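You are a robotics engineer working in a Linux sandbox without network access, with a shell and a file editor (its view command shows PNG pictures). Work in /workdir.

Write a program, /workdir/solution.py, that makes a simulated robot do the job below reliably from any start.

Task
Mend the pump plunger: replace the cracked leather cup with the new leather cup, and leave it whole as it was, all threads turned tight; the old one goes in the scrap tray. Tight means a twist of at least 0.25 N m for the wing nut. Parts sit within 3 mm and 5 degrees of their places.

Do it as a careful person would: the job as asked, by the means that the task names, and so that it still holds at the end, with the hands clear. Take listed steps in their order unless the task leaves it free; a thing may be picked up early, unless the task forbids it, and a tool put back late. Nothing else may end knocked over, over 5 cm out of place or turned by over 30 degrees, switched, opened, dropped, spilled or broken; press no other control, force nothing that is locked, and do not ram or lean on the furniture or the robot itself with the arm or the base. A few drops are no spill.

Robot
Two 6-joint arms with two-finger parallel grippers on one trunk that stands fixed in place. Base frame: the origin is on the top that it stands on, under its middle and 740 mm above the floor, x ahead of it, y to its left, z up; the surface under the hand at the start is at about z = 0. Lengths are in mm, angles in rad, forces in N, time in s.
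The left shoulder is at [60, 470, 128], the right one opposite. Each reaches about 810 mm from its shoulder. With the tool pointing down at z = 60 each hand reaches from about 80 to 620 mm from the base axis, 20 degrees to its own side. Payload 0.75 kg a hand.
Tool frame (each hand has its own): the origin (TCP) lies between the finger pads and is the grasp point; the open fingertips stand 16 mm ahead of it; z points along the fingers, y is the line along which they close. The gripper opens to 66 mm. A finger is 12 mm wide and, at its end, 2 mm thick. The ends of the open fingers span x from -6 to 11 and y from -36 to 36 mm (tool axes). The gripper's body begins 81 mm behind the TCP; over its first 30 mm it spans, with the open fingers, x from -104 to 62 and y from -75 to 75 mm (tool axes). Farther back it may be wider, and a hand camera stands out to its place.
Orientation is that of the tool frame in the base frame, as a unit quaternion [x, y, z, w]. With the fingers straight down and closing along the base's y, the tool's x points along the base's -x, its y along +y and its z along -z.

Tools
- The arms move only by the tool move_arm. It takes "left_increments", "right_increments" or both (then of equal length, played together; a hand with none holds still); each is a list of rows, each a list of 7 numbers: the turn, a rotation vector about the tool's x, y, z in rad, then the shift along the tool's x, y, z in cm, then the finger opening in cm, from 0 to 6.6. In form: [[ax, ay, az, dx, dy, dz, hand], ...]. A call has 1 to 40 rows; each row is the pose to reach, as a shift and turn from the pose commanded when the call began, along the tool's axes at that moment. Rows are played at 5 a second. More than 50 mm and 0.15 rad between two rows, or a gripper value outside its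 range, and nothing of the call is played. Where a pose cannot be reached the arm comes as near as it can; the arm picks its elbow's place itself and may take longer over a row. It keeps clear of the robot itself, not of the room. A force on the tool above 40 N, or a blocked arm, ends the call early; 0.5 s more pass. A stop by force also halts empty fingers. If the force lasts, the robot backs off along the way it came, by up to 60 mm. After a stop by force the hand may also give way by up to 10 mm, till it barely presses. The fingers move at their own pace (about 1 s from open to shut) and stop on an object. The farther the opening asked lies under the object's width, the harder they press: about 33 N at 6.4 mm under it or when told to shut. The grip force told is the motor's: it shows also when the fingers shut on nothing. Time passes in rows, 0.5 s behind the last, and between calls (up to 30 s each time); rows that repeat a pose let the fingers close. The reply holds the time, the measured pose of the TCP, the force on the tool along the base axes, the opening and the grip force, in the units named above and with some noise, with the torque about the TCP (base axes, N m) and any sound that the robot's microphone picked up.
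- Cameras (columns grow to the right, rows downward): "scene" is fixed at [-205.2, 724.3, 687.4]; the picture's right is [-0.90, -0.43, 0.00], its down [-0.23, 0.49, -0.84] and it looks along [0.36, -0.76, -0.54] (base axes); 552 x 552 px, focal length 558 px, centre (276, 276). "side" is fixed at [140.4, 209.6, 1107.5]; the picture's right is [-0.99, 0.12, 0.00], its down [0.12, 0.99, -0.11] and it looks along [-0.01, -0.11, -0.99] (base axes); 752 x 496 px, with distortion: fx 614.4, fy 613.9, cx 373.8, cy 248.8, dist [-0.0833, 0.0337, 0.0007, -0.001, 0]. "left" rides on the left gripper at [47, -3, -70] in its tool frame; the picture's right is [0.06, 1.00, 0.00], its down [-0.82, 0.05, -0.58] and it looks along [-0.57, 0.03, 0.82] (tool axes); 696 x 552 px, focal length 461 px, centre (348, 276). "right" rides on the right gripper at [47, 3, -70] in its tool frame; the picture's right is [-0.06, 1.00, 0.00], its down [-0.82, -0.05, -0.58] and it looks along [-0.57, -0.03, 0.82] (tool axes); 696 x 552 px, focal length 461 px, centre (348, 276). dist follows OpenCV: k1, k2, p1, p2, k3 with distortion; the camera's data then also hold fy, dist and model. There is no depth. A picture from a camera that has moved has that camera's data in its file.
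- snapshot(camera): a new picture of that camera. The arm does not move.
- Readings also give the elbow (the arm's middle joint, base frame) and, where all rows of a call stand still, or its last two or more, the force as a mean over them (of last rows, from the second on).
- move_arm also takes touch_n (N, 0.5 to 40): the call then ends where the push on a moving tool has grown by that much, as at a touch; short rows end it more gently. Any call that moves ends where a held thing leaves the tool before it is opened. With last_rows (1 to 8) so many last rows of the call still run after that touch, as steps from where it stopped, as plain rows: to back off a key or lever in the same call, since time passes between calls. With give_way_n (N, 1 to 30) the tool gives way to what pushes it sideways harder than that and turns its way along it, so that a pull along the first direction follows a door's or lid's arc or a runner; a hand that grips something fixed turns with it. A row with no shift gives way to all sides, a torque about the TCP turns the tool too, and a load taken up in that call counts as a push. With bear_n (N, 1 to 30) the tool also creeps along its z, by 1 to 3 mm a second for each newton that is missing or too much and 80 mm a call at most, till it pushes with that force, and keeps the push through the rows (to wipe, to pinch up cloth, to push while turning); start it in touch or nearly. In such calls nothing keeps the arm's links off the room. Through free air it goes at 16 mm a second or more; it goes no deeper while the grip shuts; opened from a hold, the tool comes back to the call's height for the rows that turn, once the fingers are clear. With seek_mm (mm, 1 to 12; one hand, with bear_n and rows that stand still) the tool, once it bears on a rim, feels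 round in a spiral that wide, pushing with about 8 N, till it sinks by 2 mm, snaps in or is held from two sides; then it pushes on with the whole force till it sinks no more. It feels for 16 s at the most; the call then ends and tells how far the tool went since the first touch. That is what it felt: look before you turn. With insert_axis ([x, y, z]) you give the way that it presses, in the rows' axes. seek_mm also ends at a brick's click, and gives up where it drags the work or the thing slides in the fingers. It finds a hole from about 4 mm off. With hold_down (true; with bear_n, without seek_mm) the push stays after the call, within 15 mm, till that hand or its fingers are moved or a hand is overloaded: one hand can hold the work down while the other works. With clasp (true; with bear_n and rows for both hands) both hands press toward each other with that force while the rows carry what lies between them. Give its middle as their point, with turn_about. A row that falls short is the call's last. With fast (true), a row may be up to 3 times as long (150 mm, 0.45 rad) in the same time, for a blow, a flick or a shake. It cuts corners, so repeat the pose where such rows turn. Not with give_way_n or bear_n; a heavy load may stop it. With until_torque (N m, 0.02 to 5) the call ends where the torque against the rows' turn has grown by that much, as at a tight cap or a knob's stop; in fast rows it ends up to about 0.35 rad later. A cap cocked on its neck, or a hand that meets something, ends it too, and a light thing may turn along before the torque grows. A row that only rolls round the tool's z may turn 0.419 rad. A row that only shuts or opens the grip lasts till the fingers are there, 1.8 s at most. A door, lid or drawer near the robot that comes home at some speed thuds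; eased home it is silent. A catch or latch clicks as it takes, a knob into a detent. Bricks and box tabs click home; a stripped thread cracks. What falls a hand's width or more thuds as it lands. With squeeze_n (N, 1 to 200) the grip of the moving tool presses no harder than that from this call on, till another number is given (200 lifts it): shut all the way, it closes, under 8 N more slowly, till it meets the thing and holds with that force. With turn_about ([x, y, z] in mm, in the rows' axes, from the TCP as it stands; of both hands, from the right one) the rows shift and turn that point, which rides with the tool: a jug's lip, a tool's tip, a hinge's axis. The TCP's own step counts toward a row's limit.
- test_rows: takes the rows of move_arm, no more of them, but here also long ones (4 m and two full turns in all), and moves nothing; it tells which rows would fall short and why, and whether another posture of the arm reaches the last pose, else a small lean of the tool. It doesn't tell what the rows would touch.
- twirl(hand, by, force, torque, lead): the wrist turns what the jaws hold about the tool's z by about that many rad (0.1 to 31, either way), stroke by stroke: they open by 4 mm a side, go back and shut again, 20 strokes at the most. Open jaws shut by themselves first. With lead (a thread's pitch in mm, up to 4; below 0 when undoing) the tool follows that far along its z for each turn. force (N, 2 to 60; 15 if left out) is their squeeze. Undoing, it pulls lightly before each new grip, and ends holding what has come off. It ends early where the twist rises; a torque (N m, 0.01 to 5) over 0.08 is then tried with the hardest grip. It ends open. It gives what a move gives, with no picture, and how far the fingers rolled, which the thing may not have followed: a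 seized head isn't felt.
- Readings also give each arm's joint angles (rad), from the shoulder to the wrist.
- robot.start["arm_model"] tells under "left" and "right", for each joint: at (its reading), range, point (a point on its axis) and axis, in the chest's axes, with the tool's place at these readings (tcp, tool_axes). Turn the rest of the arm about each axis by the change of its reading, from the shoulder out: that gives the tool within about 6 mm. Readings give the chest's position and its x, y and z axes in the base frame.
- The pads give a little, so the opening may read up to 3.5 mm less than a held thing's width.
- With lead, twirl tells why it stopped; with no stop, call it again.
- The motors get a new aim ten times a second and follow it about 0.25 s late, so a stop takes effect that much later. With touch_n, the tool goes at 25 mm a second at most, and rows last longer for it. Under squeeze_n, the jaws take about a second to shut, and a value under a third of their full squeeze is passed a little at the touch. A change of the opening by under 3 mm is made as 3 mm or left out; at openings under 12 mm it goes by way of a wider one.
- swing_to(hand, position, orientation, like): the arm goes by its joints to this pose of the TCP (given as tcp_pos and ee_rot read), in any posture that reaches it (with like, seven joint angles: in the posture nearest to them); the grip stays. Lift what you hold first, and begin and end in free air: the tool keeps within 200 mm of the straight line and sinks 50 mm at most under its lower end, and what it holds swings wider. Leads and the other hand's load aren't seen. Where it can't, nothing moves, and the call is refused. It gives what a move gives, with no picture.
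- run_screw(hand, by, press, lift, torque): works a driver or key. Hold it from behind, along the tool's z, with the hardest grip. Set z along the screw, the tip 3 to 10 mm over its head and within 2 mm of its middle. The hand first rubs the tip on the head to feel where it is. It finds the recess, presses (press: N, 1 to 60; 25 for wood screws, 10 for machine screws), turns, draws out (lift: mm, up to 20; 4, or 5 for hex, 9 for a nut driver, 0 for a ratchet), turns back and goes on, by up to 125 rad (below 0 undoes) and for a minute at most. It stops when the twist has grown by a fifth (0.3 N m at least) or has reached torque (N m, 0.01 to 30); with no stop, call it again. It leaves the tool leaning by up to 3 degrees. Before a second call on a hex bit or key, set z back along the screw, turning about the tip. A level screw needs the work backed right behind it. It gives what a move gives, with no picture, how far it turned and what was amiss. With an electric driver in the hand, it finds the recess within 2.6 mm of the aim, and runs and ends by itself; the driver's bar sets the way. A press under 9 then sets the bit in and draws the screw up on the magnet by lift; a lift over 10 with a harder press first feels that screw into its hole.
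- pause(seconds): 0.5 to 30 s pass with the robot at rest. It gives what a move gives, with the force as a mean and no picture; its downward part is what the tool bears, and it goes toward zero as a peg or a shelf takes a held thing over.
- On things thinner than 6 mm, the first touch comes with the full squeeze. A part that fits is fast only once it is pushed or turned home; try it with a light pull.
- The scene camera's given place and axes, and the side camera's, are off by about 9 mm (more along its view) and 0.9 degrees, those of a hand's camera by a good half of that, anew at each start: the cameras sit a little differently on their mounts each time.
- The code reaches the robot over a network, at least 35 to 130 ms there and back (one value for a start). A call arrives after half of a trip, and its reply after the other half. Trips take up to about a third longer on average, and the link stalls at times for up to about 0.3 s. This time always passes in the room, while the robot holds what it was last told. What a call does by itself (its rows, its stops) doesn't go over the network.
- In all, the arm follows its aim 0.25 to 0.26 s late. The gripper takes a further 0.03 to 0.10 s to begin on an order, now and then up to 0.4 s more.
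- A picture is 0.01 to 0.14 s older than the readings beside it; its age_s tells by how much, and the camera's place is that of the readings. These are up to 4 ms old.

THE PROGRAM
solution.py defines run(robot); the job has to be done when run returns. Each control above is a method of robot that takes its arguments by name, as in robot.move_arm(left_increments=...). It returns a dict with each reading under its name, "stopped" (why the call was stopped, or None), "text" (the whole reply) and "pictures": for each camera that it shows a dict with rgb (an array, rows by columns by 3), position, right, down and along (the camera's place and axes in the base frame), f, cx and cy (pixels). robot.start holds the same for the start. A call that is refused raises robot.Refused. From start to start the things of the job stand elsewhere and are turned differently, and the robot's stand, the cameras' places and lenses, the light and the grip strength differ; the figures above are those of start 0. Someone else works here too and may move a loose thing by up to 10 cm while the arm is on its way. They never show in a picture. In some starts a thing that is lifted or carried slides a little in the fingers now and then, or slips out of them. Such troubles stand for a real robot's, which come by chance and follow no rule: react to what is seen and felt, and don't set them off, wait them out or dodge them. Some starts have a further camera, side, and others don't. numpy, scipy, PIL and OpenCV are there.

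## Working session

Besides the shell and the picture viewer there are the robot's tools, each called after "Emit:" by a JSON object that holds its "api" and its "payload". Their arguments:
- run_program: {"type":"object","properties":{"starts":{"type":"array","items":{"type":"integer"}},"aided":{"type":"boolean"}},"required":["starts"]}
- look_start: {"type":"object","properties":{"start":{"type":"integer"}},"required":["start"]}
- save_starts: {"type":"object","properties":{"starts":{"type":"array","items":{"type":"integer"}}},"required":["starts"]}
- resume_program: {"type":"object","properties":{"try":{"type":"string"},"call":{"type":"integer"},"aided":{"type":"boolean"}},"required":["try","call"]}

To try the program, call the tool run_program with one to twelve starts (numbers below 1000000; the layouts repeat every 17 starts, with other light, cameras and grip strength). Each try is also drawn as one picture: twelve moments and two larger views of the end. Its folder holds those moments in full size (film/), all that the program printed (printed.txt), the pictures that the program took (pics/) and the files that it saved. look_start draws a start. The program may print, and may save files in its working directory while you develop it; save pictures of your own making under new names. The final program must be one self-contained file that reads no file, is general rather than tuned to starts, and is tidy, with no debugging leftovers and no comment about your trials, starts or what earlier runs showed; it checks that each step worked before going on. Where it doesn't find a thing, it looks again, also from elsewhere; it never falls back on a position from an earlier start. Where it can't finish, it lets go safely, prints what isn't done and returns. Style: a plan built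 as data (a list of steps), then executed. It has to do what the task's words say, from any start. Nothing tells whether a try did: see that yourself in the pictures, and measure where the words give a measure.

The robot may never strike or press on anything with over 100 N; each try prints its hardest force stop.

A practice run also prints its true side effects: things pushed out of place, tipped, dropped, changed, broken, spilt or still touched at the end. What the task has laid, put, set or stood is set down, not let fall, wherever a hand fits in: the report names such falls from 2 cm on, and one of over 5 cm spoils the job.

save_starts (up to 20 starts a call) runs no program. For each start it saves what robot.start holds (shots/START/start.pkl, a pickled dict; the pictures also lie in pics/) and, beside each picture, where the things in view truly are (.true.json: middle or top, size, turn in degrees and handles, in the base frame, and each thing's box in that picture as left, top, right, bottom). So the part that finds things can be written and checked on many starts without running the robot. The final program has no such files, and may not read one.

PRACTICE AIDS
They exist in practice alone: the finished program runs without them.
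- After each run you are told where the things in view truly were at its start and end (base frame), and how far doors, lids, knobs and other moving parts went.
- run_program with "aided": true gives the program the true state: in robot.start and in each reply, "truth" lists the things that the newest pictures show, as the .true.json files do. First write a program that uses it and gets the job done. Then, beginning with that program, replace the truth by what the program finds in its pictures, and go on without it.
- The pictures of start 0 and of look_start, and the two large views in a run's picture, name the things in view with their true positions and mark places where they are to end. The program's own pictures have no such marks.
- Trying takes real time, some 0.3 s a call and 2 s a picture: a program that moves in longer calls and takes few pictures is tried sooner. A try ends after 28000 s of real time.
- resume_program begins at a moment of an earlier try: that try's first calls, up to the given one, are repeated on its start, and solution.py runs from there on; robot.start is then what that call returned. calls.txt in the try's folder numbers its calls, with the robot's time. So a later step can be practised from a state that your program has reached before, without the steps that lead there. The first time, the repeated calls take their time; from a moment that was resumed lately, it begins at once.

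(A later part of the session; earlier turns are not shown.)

```bash
cd /workdir; cat src/e_space.py; sed -n 1,260p src/f_job.py
```

```text
# ---------------------------------------------------------------- the room for the arms

GRIP_HEIGHT = 18.5    # of the TCP over a part's underside; the fingertips end just above that
HOVER = 62.0          # of the TCP over the table, to look at a part before gripping it
OVER_ROD = 212.0      # of the TCP, with a held part clear of the stud
HIGH = 325.0          # of the TCP, clear of all that stands on the table
ROLLS = np.arange(-165, 166, 15) * DEG


class Prism(namedtuple("Prism", "p yaw half radius top")):
    """An upright obstacle over a rectangle with round corners."""

    def gaps(self, points):
        local = abs((points[..., :2] - self.p[:2]) @ turn(UP * self.yaw)[:2, :2]) - self.half
        side = np.linalg.norm(np.maximum(local, 0), axis=-1) - self.radius
        above = points[..., 2] - self.top
        return np.where((side > 0) & (above > 0), np.hypot(side, above), np.maximum(side, above))


def post(p, radius, top):
    return Prism(p, 0.0, (0, 0), radius, top)


def vise_prisms(vise):
    bounds = [(points.min(0), points.max(0)) for points, _ in VISE]
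    return [Prism(vise.p + vise.R @ (low + high) / 2, vise.yaw, (high - low)[:2] / 2, 2, high[2] + 2) for low, high in bounds]


def tray_prisms(tray):
    walls = [Prism(tray.p + tray.R[:, i] * side * (72, 57)[i], tray.yaw, (72 * i, 57 * (1 - i)), 4, 28)
             for i in (0, 1) for side in (-1, 1)]
    return [Prism(tray.p, tray.yaw, (72, 57), 0, -100), *walls]


class Space:
    """Known things as prisms, and all else on the table as cells that no picture has shown empty."""

    CELL = 10.0
    CORNER = np.array([-500.0, -800.0, 0.0])
    SIZE = (131, 161, 29)

    def __init__(self, arms):
        self.floor = self.CORNER + self.CELL * np.dstack([*np.indices(self.SIZE[:2]), np.zeros(self.SIZE[:2])])
        self.empty = np.zeros(self.SIZE, bool)
        self.known = np.zeros(self.SIZE[:2], bool)
        self.arms = arms
        self.things = {}
        self.shunned = []
        self.distance = None
        self.put("mast", post(np.zeros(3), 55, 80), post(np.zeros(3), 28, 1000))
        for arm in arms:
            self.put(arm.side + " base", post(arm.shoulder, 110, 20), post(arm.shoulder, 92, 170))
            outside = arm.shoulder - [0, arm.inward * 1130, 0]
            self.things["the unseen room on the " + arm.side] = [Prism(outside, 0.0, (2000, 0), 1000, 2000)]

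    def put(self, name, *prisms):
        """Note a thing that has stood on the table all along, and so explains the cells there."""
        self.things[name] = prisms
        for prism in prisms:
            self.known |= prism.gaps(self.floor - UP * 1000) < 25
        self.distance = None

    def carve(self, view):
        """Cells through which the picture shows the table are empty."""
        index = np.nonzero(~self.empty)
        points = self.CORNER + self.CELL * np.transpose(index)
        pixels = view.project(points)
        wood = cv2.erode(view.colours["wood"] * (view.hidden == 0), np.ones((5, 5), np.uint8))
        self.empty[index] = ((points - view.pose[1]) @ view.pose[0][:, 2] > 30) & (view.sample(wood, pixels) > 0.5)
        self.distance = None

    def bare(self):
        """The table's top, where a picture has shown it free."""
        labels = ndimage.label(ndimage.binary_opening(self.empty[..., 0], np.ones((3, 3))))[0]
        return (labels > 0) & np.isin(labels, labels[self.known])

    def unknown(self):
        """Cells over the table that may belong to something else; what has a small foot is taken to be low."""
        bare, table = self.bare(), np.zeros(self.SIZE[:2], np.uint8)
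        if bare.any():
            cv2.fillConvexPoly(table, cv2.convexHull(np.argwhere(bare.T).astype(np.int32)), 1)
        feet = ndimage.label(ndimage.binary_opening((table > 0) & ~self.empty[..., 0] & ~self.known, np.ones((3, 3))))[0]
        tallest = (feet > 0) * (4 + 1.2 * np.sqrt(np.bincount(feet.ravel())[feet]))
        return (np.arange(self.SIZE[2]) < tallest[..., None]) & ~self.empty

    def prisms(self, ignore):
        arms = [Prism((arm.shoulder + arm.position) / 2, bearing(arm.position - arm.shoulder),
                      (apart(arm.shoulder, arm.position) / 2, 0), 70, 700) for arm in self.arms if arm not in ignore]
        return arms + [prism for name, prisms in self.things.items() if name not in ignore for prism in prisms]

    def gaps(self, balls, ignore=()):
        """How far each ball (x, y, z, radius) is from the nearest obstacle."""
        if self.distance is None:
            solid = self.unknown()
            self.distance = ndimage.distance_transform_edt(~solid) if solid.any() else np.full(self.SIZE, 99.0)
        index = np.moveaxis((balls[..., :3] - self.CORNER) / self.CELL, -1, 0)
        level = ndimage.map_coordinates(self.distance, index, order=1, mode="nearest")
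        gaps = self.CELL * np.hypot(level, np.maximum(index[2] - self.SIZE[2] + 1, 0))
        return np.min([gaps] + [prism.gaps(balls) for prism in self.prisms(ignore)], 0) - balls[..., 3]

    def occupied(self, p):
        """Whether the vise or the robot stands on this place."""
        return any(prism.gaps(at_height(p, 0)) < 0 for name, prisms in self.things.items()
                   if name == "vise" or name.endswith(("mast", "base")) for prism in prisms[:1])

    def clearances(self, arm, poses, ignore=()):
        """For each pose, how far the hand and how far the links behind it keep from everything."""
        gaps = self.gaps(np.array([arm.body(*pose) for pose in poses]), (arm, *ignore))
        return np.column_stack([gaps[:, :len(HAND)].min(1), gaps[:, len(HAND):].min(1)])

    def rank(self, arm, place, poses, costs=0.0):
        """These poses for working at one place, each with its clearance: roomy ones with little roll first."""
        here = [name for name, prisms in self.things.items()
                if name in ("rod", *KINDS) and prisms[0].gaps(at_height(place, 0)) <= 0]
        gaps = self.clearances(arm, poses, here + self.arms)
        rolls = np.array([abs(arm.roll(pose.yaw, pose.p)) for pose in poses])
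        slants = np.array([abs(arm.orientation(*pose)[2, 1]) for pose in poses])
        room = np.minimum(gaps[:, 0], 30) + np.minimum(gaps, 0) @ [25, 10]
        order = np.argsort(costs - room + 3 * rolls + 200 * slants + 1e4 * (rolls > MOST_ROLL))
        return [(poses[i], gaps[i].min()) for i in order]

    def best_pose(self, arm, p):
        """(pose, clearance) of an upright hand at p."""
        return self.rank(arm, p, [Pose(arm.yaw_for(roll, p), p) for roll in ROLLS])[0]

    def route(self, arm, goal, *onward):
        """Waypoints of the shortest clear way up, across and down to the goal, if the arm can take it and go on."""
        start = arm.pose
        roll = (arm.roll(start.yaw, start.p) + arm.roll(goal.yaw, goal.p)) / 2
        across = heading(bearing(goal.p - start.p) + np.pi / 2)
        routes = []
        for level in sorted({max(start.p[2], goal.p[2], z) for z in (130 * (apart(start.p, goal.p) > 40), 220, 325)}):
            for aside in (0, 80, -80, 170, -170):
                middle = at_height((start.p + goal.p) / 2 + aside * across, level)
                first, last = (Pose(yaw, at_height(p, level), lean * (level < p[2] + 50)) for yaw, p, lean in (start, goal))
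                waypoints = [first, Pose(arm.yaw_for(roll, middle), middle, (first.lean + last.lean) / 2), last, goal]
                poses = [start] + arm.poses(waypoints, 25)
                gaps = self.clearances(arm, poses)
                steps = np.linalg.norm(np.diff([pose.p for pose in poses], axis=0), axis=1)
                gone = np.r_[0, np.cumsum(steps)][:, None]
                wanted = np.minimum(30, np.minimum(gaps[0] + gone / 3, gaps[-1] + (gone[-1] - gone) / 3))
                strain = max(arm.strain(pose.p) for pose in poses)
                routes.append((steps.sum() + 40 * (wanted - gaps).max(0).sum() + 5 * strain, waypoints))
        routes.sort(key=lambda route: route[0])
        good = [waypoints for cost, waypoints in routes[:6] if cost < routes[0][0] + 600]
        return next((waypoints for waypoints in good if arm.can_follow([*waypoints, *onward])), None)

    def lookout(self, arm, near):
        """A place high over the table, near a point, where the hand has room to turn all round."""
        places = self.floor[::4, ::4].reshape(-1, 3) + UP * HIGH
        room = self.gaps(np.c_[places + UP * 112, np.full(len(places), 115)], self.arms)
        costs = [apart(p, near) + 5 * arm.strain(p) for p in places] - 10 * np.minimum(room, 30)
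        return places[costs.argmin()]

    def parking(self, arms, near):
        """A bare place near a point, with room for the hand of each of these arms."""
        room = ndimage.distance_transform_edt(self.bare() | self.known & ~self.unknown()[..., 0]) * self.CELL
        room = np.min([room] + [prism.gaps(self.floor) for prism in self.prisms(arms)], 0)
        cost = np.linalg.norm(self.floor - at_height(near, 0), axis=2) - 3 * np.minimum(room, 80)
        for arm in arms:
            reach = np.linalg.norm(self.floor - at_height(arm.shoulder, 0), axis=2)
            cost += 4 * np.maximum(reach - 480, 0) + 4 * np.maximum(230 - reach, 0) + 1e4 * (reach > 580)
        for place in self.shunned:
            cost += 1e4 * (np.linalg.norm(self.floor - place, axis=2) < 60)
        cost += 1e4 * ((room < 45) | ~ndimage.binary_erosion(self.bare(), iterations=3))
        while cost.min() < 5e3:
            place = self.floor[np.unravel_index(cost.argmin(), cost.shape)]
            if all(self.best_pose(arm, place + UP * GRIP_HEIGHT)[1] > 15 for arm in arms):
                return place
            cost += 1e4 * (np.linalg.norm(self.floor - place, axis=2) < 25)
        raise Trouble("no free place on the table")


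# ---------------------------------------------------------------- the job

HUB_FLAT = 22.5 * DEG
TIGHT = 0.45          # N m beyond the wrist's friction: the 0.25 asked for, with a margin
TIGHT_ENOUGH = 0.35
MIDDLE = np.array([200.0, 0.0, 0.0])
LOOKOUTS = [MIDDLE + [x, side * y, 0] for x, y in ((60, 120), (60, 330), (-200, 220)) for side in (1, -1)]


def lies_in(tray, p, margin):
    return np.all(abs((p - tray.p) @ tray.R)[:2] < np.array([72, 57]) - margin)


def by_wings(name, place, pose):
    """Whether a hand in this pose takes the nut by its wing tips."""
    return name == NUT and (place.fallen or abs(np.sin(pose.yaw - place.yaw)) > 0.7)


class Job:
    def __init__(self, robot):
        self.robot = robot
        self.arms = [Arm(robot, "left"), Arm(robot, "right")]
        self.space = Space(self.arms)
        self.vise = None
        self.false_vises = []
        self.stack = [OLD_CUP, PLATE, COLLAR, NUT]
        self.places = {}
        self.last_seen = {}
        self.doubts = []
        self.failed_grasps = []
        self.camera_poses = {}

    # -- moving about

    def nearest(self, p):
        return min(self.arms, key=lambda arm: apart(arm.shoulder, p))

    def able(self, p):
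        """The arms with reach and room to work at p, the one nearer to the vise first."""
        arms = [arm for arm in self.arms if arm.stretch(p) < FULL_STRETCH - 0.005]
        gaps = {arm: self.space.best_pose(arm, p)[1] for arm in arms or [self.nearest(p)]}
        arms = [arm for arm in gaps if gaps[arm] >= min(0, max(gaps.values()))]
        return sorted(arms, key=lambda arm: apart(arm.shoulder, self.vise.p))

    def travel(self, arm, *goals):
        """Go to the first of these poses to which there is a way."""
        route = next(filter(None, (self.space.route(arm, goal) for goal in goals)), None)
        if route is None:
            raise Trouble("the %s arm has no way to %s" % (arm.side, np.round(goals[0].p)))
        arm.move(*route)

    def hover(self, arm, ranked, height):
        """Go over the first of these poses that has room and is in reach; returns it."""
        for pose in islice((pose for pose, gap in ranked if gap > -12), 25):
            route = self.space.route(arm, pose.at_height(height), pose)
            if route:
                arm.move(*route)
                return pose
        raise Trouble("there is no room for the %s hand at %s" % (arm.side, np.round(ranked[0][0].p)))

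    def rise(self, arm):
        over_rod = self.vise and apart(arm.position, self.vise.p) < 60
        height = OVER_ROD if over_rod else HOVER
        if arm.position[2] < height - 5:
            arm.move(arm.pose.at_height(height), step=8 if arm.held else 20, free=not arm.held)

    def park(self, arm):
        if abs(arm.position[1]) < 285 or arm.position[2] < HIGH - 15:
            home = at_height(arm.shoulder + heading(arm.inward * 45 * DEG) * 240, HIGH)
            self.travel(arm, Pose(arm.yaw_for(0, home), home))

    def make_way(self, arm):
        for other in self.arms:
            if other is not arm:
                self.park(other)
        return arm

    def use(self, arm):
        """Clear the other arm away, and calibrate this one if that is still to do."""
        self.make_way(arm)
        if self.vise and not arm.calibrated:
            self.calibrate(arm)
        return arm

    def face(self, arm, target, roll, height):
        """Bring the camera to look at a point, steeply and from about this side if there is room."""
        poses, costs = [], []
        for slope in (0.55, 0.8, 1.05):
            for aside in np.arange(-3.0, 3.1, 0.2):
                yaw = arm.yaw_for(roll + aside, target)
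                p = at_height(target + heading(yaw) * (slope * (height + 70 - target[2]) - 47), height)
                poses.append(Pose(yaw, p))
                costs.append(10 * abs(aside) + 60 * slope + arm.strain(p) + 1000 * (abs(arm.roll(yaw, p)) > MOST_ROLL))
        room = np.minimum(self.space.clearances(arm, poses), 30).sum(1)
        self.travel(arm, *[poses[i] for i in np.argsort(costs - 3 * room)[:15]])

    # -- finding things

    def fixed_views(self):
        views = {name: View(self.robot.snapshot(camera=name)["pictures"][name])
                 for name in self.robot.start["pictures"] if name not in ("left", "right")}
        for name, view in views.items():
            if name not in self.camera_poses:
                seen = view.find_vise(self.stack, self.vise.p, [self.vise.yaw], 0.015)
                if seen.share > 0.65:
                    view.anchor(seen, self.vise)
                    self.camera_poses[name] = view.pose
            if name in self.camera_poses:
                view.pose = self.camera_poses[name]
                self.space.carve(view)
            for arm in self.arms:
                view.hide_balls(arm.body(*arm.pose) + [0, 0, 0, 20])
        return list(views.values())

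    def scan(self, near):
        """Pictures all round from a hand high over the table near a place."""
        arm, views = self.use(self.nearest(near)), []
        p = self.space.lookout(arm, near)
        for roll in sorted((-2.5, -1.25, 0, 1.25, 2.5), reverse=bool(arm.roll(arm.yaw, arm.position) > 0)):
            self.travel(arm, *[Pose(arm.yaw_for(roll, p), p - UP * drop) for drop in (0, 30, 60)])
            views.append(arm.look())
            if arm.calibrated:
                self.space.carve(views[-1])
        return views

    def guess_vise(self):
        """Poses of the vise as one picture after another suggests them."""
        pictures = sorted(self.robot.start["pictures"].items(), key=lambda item: item[0] in ("left", "right"))
        for view in chain((View(picture) for _, picture in pictures), chain.from_iterable(map(self.scan, LOOKOUTS))):
            for _, place in view.spot_vise(MIDDLE, 700):
                fit = view.find_vise(self.stack, place, np.arange(0, 360, 15) * DEG, 0.05)
                turned = view.find_vise(self.stack, place, [fit.yaw + np.pi], 0.05)
                fit = max(fit, turned, key=view.handle_share)
                if fit.share > 0.65 and view.handle_share(fit) > 0.05:
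                    yield upright(at_height(fit.p, 0), fit.yaw)

    def sight_vise(self, arm):
        """Take a picture, and sharpen the arm's calibration by the vise in it."""
        view, shape = arm.look(), vise_shape(self.stack)
        if len(arm.sightings) < 3:
            fit = view.find_vise(self.stack, self.vise.p, [self.vise.yaw], 0.07)
        else:
            fit = view.match(shape, [self.vise], [3, 3, 3, 0.012, 0.012, 0.012], 4)
        if fit.share > 0.55:
            edges = view.edges(placed(shape, fit.R, fit.p), 2.5)
            edges.points = (edges.points - fit.p) @ fit.R
            arm.sightings = arm.sightings[:5] + arm.sightings[5:][-3:] + [(view.lens, view.q, edges)]
            self.vise = arm.calibrate(self.vise, settled="vise" in self.space.things)
            view.pose = arm.camera_pose(view.q, arm.errors)
        return view

    def calibrate(self, arm):
        """Look at the vise from three sides; returns the pictures."""
        views = []
        for roll in (0, 1.3, -1.3, 0.6, -0.6):
            if not arm.calibrated:
                self.face(arm, self.vise.p + UP * 30, roll, HIGH)
                views.append(self.sight_vise(arm))
        if not arm.calibrated:
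            raise Trouble("the %s hand's camera does not find the vise" % arm.side)
        for view in views:
            view.pose = arm.camera_pose(view.q, arm.errors)
            self.space.carve(view)
        return views

    def level(self, p):
        return TRAY_FLOOR * (TRAY in self.places and lies_in(self.places[TRAY], p, 0))

    def search(self, name, views, near, reach):
        """For each picture, the likely fits of a loose thing."""
        if name == TRAY:
            return [[find_tray(views, near, reach)]]
        taken = [fit.p for other, fit in self.places.items() if other not in (name, TRAY)]
        return [[fit for fit in view.find(name, at_height(near, self.level(near)), reach)
                 if not self.space.occupied(fit.p) and all(apart(fit.p, p) > 20 for p in taken)] for view in views]

    def doubted(self, fit):
        """A fit counts less for each time that its place was tried in vain."""
        return fit._replace(share=fit.share * 0.8 ** sum(apart(fit.p, p) < 20 for p in self.doubts))

    def accept(self, name, finds, least=0.26):
        """Note the fit that most pictures bear out, if there is one this good."""
        def support(fit):
            return sum(max((other.share for other in fits if apart(fit.p, other.p) < 20), default=0) for fits in finds)

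        good = [fit for fit in chain(*finds) if fit.share > least]
        if not good:
            return None
        fit = max(good, key=lambda fit: fit.share + support(fit) / 4)
        if name == OLD_CUP and fit.upside_down:    # scrap may lie either way up
            fit = upright(at_height(fit.p, self.level(fit.p)), share=fit.share)
        self.places[name] = fit
        self.last_seen.setdefault(name, fit.p)
        self.space.things[name] = tray_prisms(fit) if name == TRAY else [post(fit.p, *KINDS[name].bulk)]
        if name in (TRAY, NEW_CUP):
            self.space.put(name, *self.space.things[name])
        return fit

    def spot(self, name, views, near, reach):
        return self.accept(name, self.search(name, views, near, reach))

    def forget(self, name, near):
        self.places.pop(name, None)
        self.space.things.pop(name, None)
        self.last_seen[name] = at_height(near, 0)

    def locate(self, name):
        """Where a loose thing is; if that is not known, look from ever more places and settle for ever less."""
        def viewpoints():
            yield self.scan(near)
            yield self.fixed_views()
            yield from map(self.scan, sorted(LOOKOUTS, key=lambda p: apart(p, near)))

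        if name in self.places:
            return self.places[name]
        near, finds = self.last_seen.get(name, self.vise.p), []
        for views, least in zip(viewpoints(), (0.47, 0.47, 0.4, 0.35, 0.32, 0.3, 0.3, 0.3)):
            finds += [list(map(self.doubted, fits)) for fits in self.search(name, views, MIDDLE, 750)]
            if self.accept(name, finds, least):
                return self.places[name]
        self.doubts.clear()
        raise Trouble("the %s is nowhere to be seen" % name)

    def look_at_rod(self, arm, roll=0.0):
        """A picture from just over the stud; a held part is kept out of the way."""
        yaw = arm.yaw_for(roll, self.vise.p)
        self.travel(arm, Pose(yaw, at_height(self.vise.p + heading(yaw) * (-24 if arm.held else 10), OVER_ROD)))
        return self.sight_vise(arm)

    def match_nut(self, view):
        guesses = [upright(self.vise.p + UP * z, yaw) for z in (151, 155, 159) for yaw in np.arange(0, 180, 12) * DEG]
        return view.match(KINDS[NUT].shape, guesses, [0.5, 0.5, 3, 0, 0, 0.2], 2.5, 5)

    def sight_nut(self, arm):
        """The nut's pose on the stud."""
        for roll in (np.clip(arm.roll(arm.yaw, arm.position), -0.5, 0.5), 1.3, -1.3):
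            fit = self.match_nut(self.look_at_rod(arm, roll))
            if fit.share > 0.5:
                return fit
        raise Trouble("no wing nut shows on the stud")

    def shows_on_rod(self, arm, name):
        """Whether the nut's outline shows on the stud, or a flat part's colour over its seat."""
        kind, view = KINDS[name], self.look_at_rod(arm)
        if name == NUT:
            return self.match_nut(view).share > 0.5
        face = lathe(*[(radius, kind.seat + kind.bulk[1]) for radius in np.linspace(8, kind.bulk[0] - 2, 4)])
        return view.sample(view.colours[kind.colour], view.project(face + self.vise.p)).mean() > 0.4

    # -- handling parts

    def holder(self, name):
        return next((arm for arm in self.arms if arm.held == name), None)

    def reach_down(self, arm, pose, touching=False):
        """Lower the open fingers round something from exactly above, perhaps till they touch the table."""
        arm.move(pose.raised(28))
        arm.settle(pose.raised(28), height=3)
        arm.move(pose, step=8, free=False)
```

```bash
cd /workdir; sed -n 260,650p src/f_job.py
```

```text
        arm.move(pose, step=8, free=False)
        if arm.position[2] > pose.p[2] + 6:
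            raise Trouble("the fingers came down on something")
        if not touching:
            arm.settle(pose, level=0.8, tries=4)

    def grip(self, arm, name, width=None):
        least, most = width or KINDS[name].width
        arm.shut(KINDS[name].squeeze)
        if not least < arm.opening < most:
            raise Trouble("no proper hold on the %s" % name)

    def lift(self, arm, name, place):
        """Raise the gripped part from its place."""
        R, p = arm.frame
        axes = place.R if name == NUT or place.fallen else turn(UP * arm.yaw)
        arm.held, arm.width = name, arm.opening
        arm.hold = Fit(R.T @ axes, R.T @ (place.p - p) * [1, 0, 1], 1.0)
        self.stack = [other for other in self.stack if other != name]
        self.forget(name, place.p)
        self.doubts, self.failed_grasps = [], []
        self.rise(arm)

    def grasps(self, arm, name, place):
        """Ranked poses to grip a part: a standing one from above, a fallen one leaning so that it can be righted."""
        if place.fallen:
            top, level = place.R[:, 2], self.level(place.p)
            point = at_height(place.p + top * WING_TIPS, level + 7.5) if name == NUT else place.p + top * 6
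            floor = level - 1 if name == NUT else max(level, point[2] - 13)
            turns = [np.pi / 2, -np.pi / 2] if name == NUT else ROLLS[::2]
            ways = [(yaw + np.pi * (side < 0), side, lean) for side in (-1, 1) for lean in (0.65, 0.3, 0.0, -0.3)
                    for yaw in (place.yaw + np.array(turns) if place.upside_down else [bearing(top)])]
            poses = [arm.grasp(yaw, side * lean, point, floor) for yaw, side, lean in ways]
            costs = [10 * side - 120 * lean for _, side, lean in ways]
        else:
            flats = [place.yaw + angle + half for angle in (-HUB_FLAT, HUB_FLAT, np.pi / 2) for half in (0, np.pi)]
            poses = [arm.grasp(yaw, lean, place.p + UP * 7.5, place.p[2] + 2.5) for lean in (0, -0.25, 0.25, -0.5, 0.5)
                     for yaw in (flats if name == NUT else arm.yaw_for(ROLLS, place.p))]
            costs = [(35 + 20 * abs(pose.lean)) * bool(pose.lean) + 40 * by_wings(name, place, pose) for pose in poses]
        failures = [sum((abs(wrap(pose.yaw - failed.yaw, np.pi)) < 0.5) * (1 + (pose.lean == failed.lean))
                        for failed in self.failed_grasps) for pose in poses]
        return self.space.rank(arm, place.p, poses, costs + 30 * np.array(failures))

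    def pick_up(self, name, arms):
        """Take a part from the table, looking again until it lies right under the hand; returns that hand."""
        for _ in range(6):
            place = self.locate(name)
            arm = self.use(min(self.able(at_height(place.p, GRIP_HEIGHT)), key=lambda arm: arm not in arms))
            self.places.pop(name)
            self.doubts.append(place.p)
            chosen = self.hover(arm, self.grasps(arm, name, place), HOVER)
            view = arm.look()
            seen = self.accept(name, self.search(name, [view], place.p, 120) + [[view.find_again(name, place)]])
            if seen is None:
                self.space.things.pop(name)
                continue
            self.doubts.pop()
            over = [pose for pose, gap in self.grasps(arm, name, seen) if gap > -12 and pose.lean == chosen.lean
                    and apart(pose.p, chosen.p) < 12 and abs(wrap(pose.yaw - chosen.yaw)) < 0.2]
            if over and seen.fallen == place.fallen:
                self.failed_grasps.append(over[0])
                self.reach_down(arm, over[0], touching=seen.fallen)
                self.grip(arm, name, WING_SPAN if by_wings(name, seen, over[0]) else None)
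                self.lift(arm, name, seen)
                return arm
        raise Trouble("the %s is not where it seemed to be" % name)

    def set_down(self, arm, place):
        """Put the held part down as upright as the hand can turn it, let go only then, and see it there."""
        name = arm.held
        self.space.shunned.append(place)
        ways = [(yaw, share) for yaw in arm.yaw_for(ROLLS, place) for share in (1.0, 0.5, 0.0)]
        poses = [arm.landing(yaw, place, share) for yaw, share in ways]
        ranked = self.space.rank(arm, place, poses, np.array([150 * (1 - share) for _, share in ways]))
        chosen = self.hover(arm, ranked, place[2] + HOVER)
        arm.look()
        yaw, share = next(way for way, pose in zip(ways, poses) if pose is chosen)
        landed = arm.landing(yaw, place, share)
        arm.move(landed.raised(9), step=10, free=False)
        if arm.position[2] < landed.p[2] + 15:
            arm.move(landed.raised(-4), step=2.5, free=False)
        if arm.position[2] > landed.p[2] + 7:
            raise Trouble("something is in the way under the %s" % name)
        arm.open()
        self.space.shunned.pop()
        self.forget(name, place)
        self.rise(arm)
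        if abs(landed.lean) > 0.3:
            self.travel(arm, self.space.best_pose(arm, place + UP * HOVER)[0])
        view = arm.look()
        if not self.spot(name, [view], place, 60):
            raise Trouble("the %s does not lie where it was set down" % name)
        return view

    def take(self, name, arms=()):
        """Get a part from the rod or the table into a hand, one of these if it can be; returns that hand."""
        if name not in self.stack:
            return self.holder(name) or self.pick_up(name, arms)
        arm = self.use(min(self.able(at_height(self.vise.p, 185)), key=lambda arm: arm not in arms))
        if name == NUT:
            self.unscrew(arm)
        else:
            seat = self.vise.p + UP * KINDS[name].seat
            pose = self.space.best_pose(arm, seat + UP * GRIP_HEIGHT)[0]
            self.look_at_rod(arm, arm.roll(pose.yaw, seat))
            self.reach_down(arm, pose)
            self.grip(arm, name)
            self.lift(arm, name, upright(seat))
        return arm

    def fetch(self, name, goal):
        """Get a part squarely into a hand that can work at the goal, by way of the table if need be."""
        for _ in range(4):
            bringers = self.able(goal)
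            arm = self.take(name, bringers)
            if arm in bringers and not arm.askew:
                return arm
            self.set_down(arm, self.space.parking([arm] if arm in bringers else self.arms, goal))
        raise Trouble("the %s cannot be brought squarely to its place" % name)

    def put_on_stud(self, arm, roll, depth):
        """Lower the held part until its bore's mouth is this far below the stud's end."""
        name = arm.held
        yaw = arm.yaw_for(roll, self.vise.p)

        def mouth_at(z):
            mouth = arm.hold.p + arm.hold.R[:, 2] * KINDS[name].mouth
            return Pose(yaw, self.vise.p + UP * z - arm.orientation(yaw, self.vise.p + UP * 185) @ mouth)

        def entered():
            return arm.position[2] < mouth_at(STUD_TOP - depth / 2).p[2]

        self.look_at_rod(arm, roll)
        if arm.askew or not arm.hold.share or abs(arm.hold.p[0]) > 8:
            self.set_down(arm, self.space.parking([arm], self.vise.p))
            raise Trouble("the %s sat askew in the fingers" % name)
        arm.move(mouth_at(STUD_TOP + 9))
        arm.settle(mouth_at(STUD_TOP + 5), level=0.4, tries=8)
        arm.move(mouth_at(STUD_TOP - max(depth, 7)), step=2, free=False)
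        if not entered():
            arm.play([arm.aim] * 5, bear_n=8, seek_mm=4)
        if not entered():
            raise Trouble("the %s did not go on to the stud" % name)

    # -- turning the nut

    def reach_for_hub(self, arm, nut, way):
        """Put the fingers round the hub, placed for half turns this way; returns the hand's yaw."""
        for side in (-way, way):
            middle = wrap(arm.roll(nut.yaw + side * HUB_FLAT, nut.p) + way * np.pi / 2, np.pi)
            if abs(middle) < 1.2:
                break
        yaw = arm.yaw_for(middle - way * np.pi / 2, nut.p)
        arm.move(Pose(yaw, at_height(self.vise.p, OVER_ROD)))
        self.reach_down(arm, self.hub(yaw, nut.p[2]))
        return yaw

    def hub(self, yaw, height):
        return Pose(yaw, self.vise.p + UP * (height + GRIP_HEIGHT + 1.5))

    def regrip(self, arm, yaw, height):
        arm.open()
        arm.spin(arm.roll(yaw, self.vise.p) - arm.roll(arm.yaw, self.vise.p))
        arm.settle(self.hub(yaw, height), level=1.5, height=2.2, tries=3)

    def thread_holds(self, arm):
        """Pull lightly on the gripped nut; if it stays, or the fingers slide up its taper, ease off again."""
        aim, start, width = arm.aim.copy(), arm.position, arm.opening
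        arm.move(Pose(arm.yaw, start + UP * 8), step=3, free=False)
        if arm.position[2] > start[2] + 3 and arm.opening > width - 0.5 and arm.force[2] > -12:
            return False
        arm.play([aim])
        return True

    def unscrew(self, arm):
        nut = self.sight_nut(arm)
        yaw, height = self.reach_for_hub(arm, nut, 1), nut.p[2]
        for _ in range(int((THREAD_TOP - height) * 2 / PITCH) + 6):
            self.grip(arm, NUT)
            if arm.spin(np.pi):
                raise Trouble("the wing nut does not turn")
            height = min(height + PITCH / 2, THREAD_TOP)
            if height > THREAD_TOP - 1.2 and not self.thread_holds(arm):
                return self.lift(arm, NUT, upright(arm.position - UP * (GRIP_HEIGHT + 1.5), nut.yaw))
            self.regrip(arm, yaw, height)
        raise Trouble("the wing nut has not come off")

    # -- the steps

    def survey(self):
        """Find the vise, calibrate the nearer arm on it, and map the table."""
        self.vise = None
        self.camera_poses.clear()
        self.space = Space(self.arms)
        guess = next((fit for fit in self.guess_vise() if sum(apart(fit.p, p) < 30 for p in self.false_vises) < 2), None)
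        if guess is None:
            raise Trouble("the vise is nowhere to be seen")
        arm = self.make_way(self.nearest(guess.p))
        self.vise, arm.sightings = guess, []
        self.false_vises.append(guess.p)
        views = self.calibrate(arm)
        vise = self.vise
        self.space.put("vise", *vise_prisms(vise))
        self.space.put("rod", post(vise.p, 30, 188))
        views += self.fixed_views()
        for name in (NEW_CUP, TRAY):
            self.accept(name, self.search(name, views, MIDDLE, 750), 0.4)
        for roll in (-1.0, 1.0):
            self.face(arm, vise.p + UP * 110, roll, 230)
            self.space.carve(self.sight_vise(arm))

    def lay_aside(self, name):
        arm = self.take(name)
        self.set_down(arm, self.space.parking([arm], self.vise.p))

    def scrap(self):
        tray = self.locate(TRAY)
        if len(self.doubts + self.failed_grasps) > 2 and lies_in(tray, self.locate(OLD_CUP).p, 25):
            print("The cracked cup lies in the tray where the hand does not fit in.")
            return
        arm = self.fetch(OLD_CUP, tray.p + UP * (TRAY_FLOOR + GRIP_HEIGHT))
        self.travel(arm, self.space.best_pose(arm, tray.p + UP * (TRAY_FLOOR + GRIP_HEIGHT))[0].at_height(HOVER + 30))
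        seen = self.spot(TRAY, [arm.look()] + self.fixed_views(), tray.p, 130)
        if seen is None:
            self.set_down(arm, self.space.parking([arm], tray.p))
            self.forget(TRAY, tray.p)
        if seen is None or apart(seen.p, tray.p) > 15:
            raise Trouble("the scrap tray is no longer where it was")
        view = self.set_down(arm, seen.p + UP * TRAY_FLOOR)
        tray = self.spot(TRAY, [view], seen.p, 130)
        if tray is None or not lies_in(tray, self.places[OLD_CUP].p, 30):
            raise Trouble("the cracked cup does not lie in the tray")

    def fit(self, name):
        arm = self.nearest(self.vise.p)
        if name not in self.stack:
            seat = self.vise.p + UP * KINDS[name].seat
            arm = self.fetch(name, at_height(seat, 185))
            yaw = self.space.best_pose(arm, seat + UP * GRIP_HEIGHT)[0].yaw
            self.put_on_stud(arm, arm.roll(yaw, seat), 10)
            seated = Pose(yaw, seat - arm.orientation(yaw, seat + UP * GRIP_HEIGHT) @ arm.hold.p)
            arm.move(seated.raised(-4), step=5, free=False)
            if arm.position[2] > seated.p[2] + 4:
                raise Trouble("the %s sticks on the rod" % name)
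            arm.open()
            self.rise(arm)
            self.stack.append(name)
        if not self.shows_on_rod(self.use(arm), name):
            self.stack.remove(name)
            self.forget(name, self.vise.p)
            raise Trouble("the %s does not show on the rod" % name)

    def start_nut(self):
        if NUT in self.stack:
            return
        arm = self.fetch(NUT, at_height(self.vise.p, 185))
        self.put_on_stud(arm, np.pi / 2, STUD_TOP - THREAD_TOP)
        if arm.spin(-np.pi, step=0.25, until_torque=0.2):
            arm.spin(np.pi / 2 - arm.roll(arm.yaw, arm.position))
            raise Trouble("the wing nut binds at the start of the thread")
        if not self.thread_holds(arm):
            raise Trouble("the wing nut has not taken the thread")
        arm.open()
        self.rise(arm)
        self.stack.append(NUT)

    def run_down(self):
        self.start_nut()
        arm, seat = self.use(self.nearest(self.vise.p)), KINDS[NUT].seat
        nut = self.sight_nut(arm)
        yaw, height = self.reach_for_hub(arm, nut, -1), nut.p[2]
        for _ in range(int((height - seat) * 2 / PITCH) + 4):
            self.grip(arm, NUT)
            if arm.spin(-np.pi, step=0.4 if height > seat + 2.5 else 0.15, until_torque=0.2):
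                break
            height = max(height - PITCH / 2, seat)
            self.regrip(arm, yaw, height)
        arm.open()
        self.rise(arm)
        height = self.sight_nut(arm).p[2]
        if height > seat + 1.7:
            if height > nut.p[2] - 1:
                self.unscrew(arm)
            raise Trouble("the wing nut has not come down on the collar")

    def tighten(self):
        """Grip the nut by its wing tips and raise the twist in small steps."""
        arm = self.use(self.nearest(self.vise.p))
        nut = self.sight_nut(arm)
        yaw = arm.yaw_for(0.4 + wrap(arm.roll(nut.yaw + np.pi / 2, nut.p) - 0.4, np.pi), nut.p)
        arm.move(Pose(yaw + 0.1, at_height(self.vise.p, OVER_ROD)))
        frictions = []
        for _ in range(3):
            arm.spin(-0.1 / 3)
            frictions.append(arm.moment[2])
        friction = max(np.mean(frictions), 0)
        self.reach_down(arm, Pose(yaw, self.vise.p + UP * (KINDS[NUT].seat + 26)))
        self.grip(arm, NUT, WING_SPAN)
        twist = most = 0.0
        for _ in range(40):
            arm.spin(-np.clip((TIGHT - twist) / 11, 0.012, 0.04))
            if arm.opening < WING_SPAN[0]:
                raise Trouble("the fingers slid off the wing tips")
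            twist = arm.moment[2] - friction
            most = max(most, twist)
            if twist >= TIGHT or twist < most - 0.15:
                break
        arm.open()
        self.rise(arm)
        if most < TIGHT_ENOUGH:
            raise Trouble("the twist reached only %.2f N m" % most)
        print("The wing nut is tightened with %.2f N m." % most)

    def withdraw(self):
        for arm in self.arms:
            self.park(arm)

    # -- after a step has gone wrong

    def recover(self):
        """Get the hands into free air, and see whether a lost part has stayed on the rod."""
        for arm in self.arms:
            if not arm.held and arm.grip < OPEN:
                arm.open()
            self.rise(arm)
            if arm.astray:
                arm.swing_to_aim()
            if arm.lost:
                name, arm.lost = arm.lost, None
                self.forget(name, arm.position)
                if apart(arm.position, self.vise.p) < 160 and self.shows_on_rod(arm, name):
                    self.stack.append(name)

    def let_go(self):
        for arm in self.arms:
            if arm.held:
                self.set_down(arm, self.space.parking([arm], arm.position))


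PLAN = [
    ("find the vise", Job.survey),
    ("find the new cup", Job.locate, NEW_CUP),
    ("find the scrap tray", Job.locate, TRAY),
    ("unscrew the wing nut", Job.take, NUT),
    ("lay the wing nut aside", Job.lay_aside, NUT),
    ("lay the collar aside", Job.lay_aside, COLLAR),
    ("lay the follower plate aside", Job.lay_aside, PLATE),
    ("put the cracked cup in the scrap tray", Job.scrap),
    ("fit the new cup", Job.fit, NEW_CUP),
    ("fit the follower plate", Job.fit, PLATE),
    ("fit the collar", Job.fit, COLLAR),
    ("start the wing nut on its thread", Job.start_nut),
    ("run the wing nut down", Job.run_down),
    ("tighten the wing nut", Job.tighten),
    ("draw the hands back", Job.withdraw),
]
WAY_OUT = [
    ("get the hands free", Job.recover),
    ("set down what is held", Job.let_go),
    ("draw the hands back", Job.withdraw),
]


def perform(job, step, attempts):
    """Do one step, recovering between attempts; tells whether it worked."""
    what, action, *arguments = step
    for attempt in range(attempts):
        try:
            if attempt:
                job.recover()
            action(job, *arguments)
            return True
        except (Trouble, job.robot.Refused) as trouble:
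            print("Trying to %s: %s." % (what, trouble))
    return False


def run(robot):
    job = Job(robot)
    for index, step in enumerate(PLAN):
        if not perform(job, step, 10):
            for way_out in WAY_OUT:
                perform(job, way_out, 2)
            print("Not done: %s." % "; ".join(what for what, *_ in PLAN[index:]))
            return
    print("The plunger is mended.")
```

```bash
cd /workdir; cat /tmp/b.py; echo ------; cat /tmp/c.py; echo ------; cat dev/cand.py; echo -----; cat dev/trace.py; echo ----; cat dev/devlog.py
```

```text
import sys,pickle; sys.path.insert(0,'/workdir/dev')
from cand import *
D=load(); out=[]
for i,o in enumerate(D):
    if i%2!=int(sys.argv[1]) or o['held']: continue
    v=None
    for name in (NEW_CUP,PLATE,COLLAR):
        t=o['truth'].get(TN[name])
        if not t or t['centre'][2]>30: continue
        if t['tilt']<5 and name!=PLATE and i%6>1: continue
        v=v or view(ns,o); c=np.array(t['centre'],float)
        if not v.shows(v.project(c),25) or (c-v.pose[1])@v.pose[0][:,2]<30: continue
        kind=KINDS[name]; radius,height=kind.patch; near=at_height(c,0)
        grid=square_grid(near,90,radius/6); patch=v.share(kind.colour,grid,height,0,radius)
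        score=(patch>.3)*patch*v.share('ground',grid,0,1.25*radius+6,1.25*radius+20)
        for blob,place in peaks(score,grid,near,30,2*radius,.15)[:1]:
            S={s[0]:v.on_table(name,lies(name,s,0,v.pose[1],at_height(place,height))).share for s in ((0,0),*kind.sides)}
            out.append((name,klass(o),t['tilt'],S,o['run'],o['n']))
pickle.dump(out,open('/tmp/b%s.pkl'%sys.argv[1],'wb'))
------
import pickle,numpy as np
R=pickle.load(open('/tmp/b0.pkl','rb'))+pickle.load(open('/tmp/b1.pkl','rb'))
for name in ('new cup','follower plate','collar'):
  for k in ('hover','scan','fixed'):
    for tt in (0,90,180):
        S=[r for r in R if r[0]==name and r[1]==k and abs(r[2]-tt)<30]
        if not S: continue
        key=0 if name=='collar' and tt==180 else tt
        m=sorted((r[3][key]-max(v for s,v in r[3].items() if s!=key),r[4][:3]+r[4][9:],r[5]) for r in S)
        print(name,k,tt,len(S),'own med %.2f'%np.median([r[3][key] for r in S]),'margin',np.round([x[0] for x in m[:6]],2),'med %.2f'%m[len(m)//2][0],[x[1:] for x in m[:3] if x[0]<0])
------
"""All candidate fits with features -> /tmp/cand_<k>.pkl"""
import sys,glob,pickle,numpy as np,cv2,time
sys.path.insert(0,'/workdir/dev')
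from ds import *
ns=source(); globals().update({k:v for k,v in ns.items() if not k.startswith('__')})
TN={NUT:'wing nut',COLLAR:'spacer collar',PLATE:'follower plate',OLD_CUP:'cracked leather cup',NEW_CUP:'new leather cup'}
def load(): return [o for f in sorted(glob.glob('/tmp/ds/*.pkl')) for o in pickle.load(open(f,'rb'))]
def klass(o): return 'fixed' if o['kind']=='fixed' else 'held' if o['held'] else 'scan' if o['pose'][1][2]>330 else 'hover' if o['pose'][1][2]<175 else 'rod'
def where(o):
    if o['kind']=='fixed': return MIDDLE,550
    R,p=o['pose']; d=R[:,2]-UP*.5; return p-d*p[2]/d[2],(380 if klass(o)=='scan' else 120)
def cover(v,name,fit):
    m=np.zeros(v.hidden.shape,np.uint8)
    for pts,_ in placed(KINDS[name].shape,fit.R,fit.p): cv2.fillConvexPoly(m,np.round(cv2.convexHull(v.project(pts).astype(np.float32))*16).astype(np.int32),1,shift=4)
    d=cv2.distanceTransform(1-m,cv2.DIST_L2,3); s=v.scale(fit.p); vis=v.hidden==0
    inner=(m>0)&vis; ring=(d>1.5+.5*s)&(d<2.5+4*s)&vis
    if inner.sum()<10 or ring.sum()<10: return 0,0,0,0
    g=v.colours['ground']; return 1-g[inner].mean(),v.colours[KINDS[name].colour][inner].mean(),g[ring].mean(),inner.sum()/m.sum()
if __name__=='__main__':
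    k=int(sys.argv[1]); D=load(); rng=np.random.default_rng(0); pick=[]
    for c,n in (('scan',150),('fixed',40),('hover',233)):
        I=[i for i,o in enumerate(D) if klass(o)==c]; pick+=list(rng.permutation(I)[:n])
    out=[]; t0=time.time()
    for i in sorted(pick)[k::2]:
        o=D[i]; v=view(ns,o); near,reach=where(o)
        for name,kind in KINDS.items():
            radius,height=kind.patch; grid=square_grid(near,reach+radius+30,radius/6)
            score=v.share(kind.colour,grid,height,0,radius)*v.share('ground',grid,0,1.25*radius+6,1.25*radius+20)
            for sc,place in peaks(score,grid,near,reach,2*radius,.12):
                for side in (None,*kind.sides):
                    sigma=[6,6,1,.04,.04,.2] if side else [6,6,1,0,0,.2*(name==NUT)]
                    G=lies(name,place,side)
                    if side and side[0]==180: G=G[:12 if name==NUT else 1]
                    fit=v.match(kind.shape,G,sigma,radius/4+1)
                    out.append((i,name,side,sc,tuple(fit),cover(v,name,fit)))
    pickle.dump((pick,out),open('/tmp/cand_%d.pkl'%k,'wb')); print(len(out),time.time()-t0)
-----
_TN={NUT:'wing nut',COLLAR:'spacer collar',PLATE:'follower plate',OLD_CUP:'cracked leather cup',NEW_CUP:'new leather cup',TRAY:'scrap tray'}
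_J=[None]; _VIEWS={}
def _f(x):
    if isinstance(x,Fit): return 'Fit(%s yaw %.0f tilt %.1f sh %.2f)'%(x.p.round(1),x.yaw/DEG,np.arccos(np.clip(x.R[2,2],-1,1))/DEG,x.share)
    if isinstance(x,Pose): return 'Pose(%s yaw %.0f lean %.2f)'%(x.p.round(1),x.yaw/DEG,x.lean)
    if isinstance(x,Arm): return x.side[0].upper()
    if isinstance(x,View): return 'view'
    if isinstance(x,(list,tuple)): return '['+', '.join(map(_f,x[:4]))+']'
    if isinstance(x,float): return '%.2f'%x
    return str(x)
def _st(a):
    j=_J[0]; p=a.position
    near=j.vise is not None and apart(p,j.vise.p)<40
    return '%s%s roll %.2f F%s Mz %.2f op %.1f'%('rod+' if near else '',(p-j.vise.p if near else p).round(1),a.roll(a.yaw,p),a.force.round(),a.moment[2],a.opening)
def _truth(name):
    t=_J[0].robot.truth.get(_TN.get(name))
    return '' if not t else ' TRUE %s z%s yaw %s tilt %s'%(t['centre'][:2],t['foot_top_z'][0],t['yaw'],t['tilt'])
def _wrap(cls,name,after=None):
    f=getattr(cls,name)
    def g(self,*a,**k):
        n0=self.robot.n if hasattr(self,'robot') else _J[0].robot.n
        try: r=f(self,*a,**k)
        except Trouble as e:
            log('#%d-%d'%(n0,_J[0].robot.n),name,_f(a)[:80],'TROUBLE',e); raise
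        arm=self if isinstance(self,Arm) else next((x for x in a if isinstance(x,Arm)),None)
        log('#%d-%d'%(n0,_J[0].robot.n),name,_f(a)[:80],'->',_f(r),_st(arm) if arm and cls is not Space else '',after(self,a,r) if after else '')
        return r
    setattr(cls,name,g)
for _n in 'face reach_down grip thread_holds regrip put_on_stud shows_on_rod reach_for_hub recover park'.split(): _wrap(Job,_n)
_acc=Job.accept
def _acc2(self,name,finds,least=0.26):
    r=_acc(self,name,finds,least); al=sorted((f for fs in finds for f in fs),key=lambda f:-f.share)
    log('#%d'%self.robot.n,'spot',name,least,'->',_f(r),_truth(name),'| others',[(int(f.p[0]),int(f.p[1]),round(f.tilt/DEG),round(float(f.share),2)) for f in al if r is None or apart(f.p,r.p)>20][:2]); return r
Job.accept=_acc2

_wrap(Job,'sight_nut',lambda s,a,r:_truth(NUT))
_wrap(Job,'lift',lambda s,a,r:_f(a[0].hold))
_wrap(Job,'set_down'); _wrap(Job,'able'); _wrap(Job,'scan')
_hover=Job.hover
def _hover2(self,arm,ranked,h):
    r=_hover(self,arm,ranked,h); k=next(i for i,x in enumerate(ranked) if x[0] is r); log('#%d'%arm.robot.n,'hover',_f(r),'rank',k,'gap %.0f'%ranked[k][1]); return r
Job.hover=_hover2
_wrap(Arm,'spin')
_wrap(Arm,'sight_hold',lambda s,a,r:_f(s.hold)+_truth(s.held))
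_wrap(Space,'parking')
_cal=Arm.calibrate
def _cal2(self,vise,settled):
    before=self.position; r=_cal(self,vise,settled)
    lens,q,e=self.sightings[-1]; g=e.gaps(lens,self.camera_pose(q,self.errors),e.points@r.R.T+r.p)
    log('#%d'%self.robot.n,'  cal',self.side,'n',len(self.sightings),'pts %d/%d med %.2f'%(len(g),e.sought,np.median(abs(g))),'moved',self.position-before,'' if settled else _f(r),self.errors[:6]/DEG)
    return r
Arm.calibrate=_cal2
_route=Space.route
def _route2(self,arm,goal,*on):
    w=_route(self,arm,goal,*on)
    if w is None: log('#%d'%arm.robot.n,'  route NONE',arm.side,_f(goal)); return w
    g=self.clearances(arm,arm.poses(w,25)).min(1)
    log('#%d'%arm.robot.n,'  route',arm.side,'via',w[1][1].round(),'to',goal.p.round(),'roll %.2f lean %.2f'%(arm.roll(goal.yaw,goal.p),goal.lean),'gaps %.0f..%.0f..%.0f'%(g[0],g.min(),g[-1]),'stretch %.2f'%arm.stretch(goal.p))
    return w
Space.route=_route2
_perform=perform
def perform(job,step,attempts):
    _J[0]=job; log('=== #%d'%job.robot.n,step[0],'t=%s'%max(a.reply['clock'] for a in job.arms)); return _perform(job,step,attempts)
_print=print
def print(*a,**k):
    _print(*a,**k)
    if 'file' not in k: _print('PRINT',*a,file=_OUT,flush=True)
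_run=run
def run(robot):
    robot=Spy(robot)
    try: _run(robot)
    except Exception:
        import traceback; log(traceback.format_exc()); raise
    except KeyboardInterrupt: print('dev cap reached')
    finally: robot.save()
----

# ================= development only
import pickle as _pk, time as _tm, os as _os
np.set_printoptions(precision=2, suppress=True, linewidth=220)
_OUT=open('out.txt','w'); _REC=[]
REPLAY=None; CAP=900
def log(*a): print(*a,file=_OUT,flush=True)
def _fat(r):
    r=dict(r)
    if r.get('pictures'): r['pictures']={k:{**p,'rgb':cv2.imdecode(p['rgb'],1)} for k,p in r['pictures'].items()}
    return r
class Spy:
    def __init__(s,robot):
        s.r=robot; s.start=robot.start; s.Refused=robot.Refused; s.n=0; s.truth={}; s.old=[]
        if REPLAY:
            s.old=_pk.load(open(REPLAY[0],'rb'))[:REPLAY[1]+1]; s.start=_fat(s.old[0][2])
        s.keep(s.start); _REC.append(('start',{},s.slim(s.start)))
    def keep(s,r):
        for t in r.get('truth') or []: s.truth[t['name']]=t
    def slim(s,r):
        r=dict(r)
        if r.get('pictures'): r['pictures']={k:{**p,'rgb':cv2.imencode('.png',p['rgb'])[1]} for k,p in r['pictures'].items()}
        return r
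    def __getattr__(s,name):
        def f(**kw):
            s.n+=1
            if s.n>len(s.old)+CAP and s.old==[]: raise KeyboardInterrupt('dev cap')
            if s.n<len(s.old):
                assert s.old[s.n][0]==name,('replay differs',s.n,name,s.old[s.n][0])
                r=_fat(s.old[s.n][2])
            else:
                try: r=getattr(s.r,name)(**kw)
                except s.Refused as e: log('#%d REFUSED'%s.n,name,e); raise
            s.keep(r); _REC.append((name,kw,s.slim(r)))
            extra=[l for l in r['text'].split('\n') if not l.startswith(('left_','right_','chest','clock','left joints','right joints','taken','stops so far'))]
            if extra and extra!=['every row is in reach'] or r.get('stopped'): log('#%d'%s.n,name,'t=%s'%r.get('clock'),'|'.join(extra)[:300])
            return r
        return f
    def save(s): _pk.dump(_REC,open('rec.pkl','wb'))
```

```bash
cd /workdir; ls runs | tail -20; cat dev/lg.sh dev/lg2.sh; cat dev/tt.py; cat dev/pm.py; grep -v "^#" runs/031_start14/out.txt | cut -c1-170 | head -80
```

```text
027_start203
027_start204
027_start205
027_start206
027_start207
027_start208
027_start209
027_start210
027_start211
028_start211
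029_start17
029_start18
029_start19
029_start22
029_start23
029_start24
030_start16
030_start22
031_start14
031_start16
#!/bin/bash
# lg.sh run [pattern-to-keep]
grep -v " spin \| regrip \| grip \| park \|  route\|  cal\| able \| face \| parking \| reach_for_hub\| recover " /workdir/runs/$1/out.txt | cut -c1-${2:-200}
#!/bin/bash
# from the first drop on
awk '/DROP|left the tool/{f=1} f' /workdir/runs/$1/out.txt | grep -v " spin \| regrip \| park \|  route [lr]\|  cal\| able \| face \| parking \| reach_for_hub\| recover \| scan \|^PRINT" | sed 's/\[view, view, view, view\]/V5/; s/ move_arm t=[0-9.]* / /; s/out of reach, approached as far as the arm can: row [0-9]*//' | cut -c1-${2:-190}
import pickle,sys
rec=pickle.load(open('/workdir/runs/%s/rec.pkl'%sys.argv[1],'rb')); last=None
for i,(n,kw,r) in enumerate(rec):
    t=[([round(c) for c in x['centre']],x['tilt']) for x in r.get('truth') or [] if sys.argv[2] in x['name']]
    if t and t!=last and n=='move_arm': print(i,*t[0],end=' | '); last=t
print()
"""pm.py run cols scale [crop=l,t,r,b] calls... -> v/m.png (pictures of a run by call number)"""
import sys, pickle, cv2, numpy as np
run,cols,scale=sys.argv[1],int(sys.argv[2]),float(sys.argv[3]); a=sys.argv[4:]; crop=None
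if a and a[0].startswith('crop='): crop=tuple(map(int,a[0][5:].split(',')));a=a[1:]
rec=pickle.load(open('/workdir/runs/%s/rec.pkl'%run,'rb'))
snaps=[i for i,r in enumerate(rec) if r[0]=='snapshot']
if not a: print(snaps); sys.exit()
want=[]
for s in a:
    if '-' in s: lo,hi=map(int,s.split('-')); want+=[i for i in snaps if lo<=i<=hi]
    else: want.append(int(s))
ims=[]
for i in want:
    for k,p in rec[i][2]['pictures'].items():
        im=cv2.imdecode(p['rgb'],1)[...,::-1]
        if crop: im=im[crop[1]:crop[3],crop[0]:crop[2]]
        im=cv2.resize(np.ascontiguousarray(im),None,fx=scale,fy=scale,interpolation=cv2.INTER_AREA if scale<1 else cv2.INTER_CUBIC)
        cv2.putText(im,'%d %s'%(i,k),(3,14),0,.5,(0,255,255),1); ims.append(im)
h=max(i.shape[0] for i in ims);w=max(i.shape[1] for i in ims)
W=np.zeros((h*-(-len(ims)//cols),w*cols,3),np.uint8)
for j,im in enumerate(ims): W[h*(j//cols):h*(j//cols)+im.shape[0],w*(j%cols):w*(j%cols)+im.shape[1]]=im
cv2.imwrite('/workdir/v/m.png',W)
=== #0 find the vise t=0.0
=== #17 find the new cup t=26.1
=== #17 find the scrap tray t=26.1
=== #17 flip t=26.1
FLIPPED  TRUE [280.0, -199.0] z0.0 yaw 38.0 tilt 180
=== #43 right it t=73.8
END  TRUE [299.0, -148.0] z0.0 yaw 54.0 tilt 180
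PRINT The plunger is mended.
```

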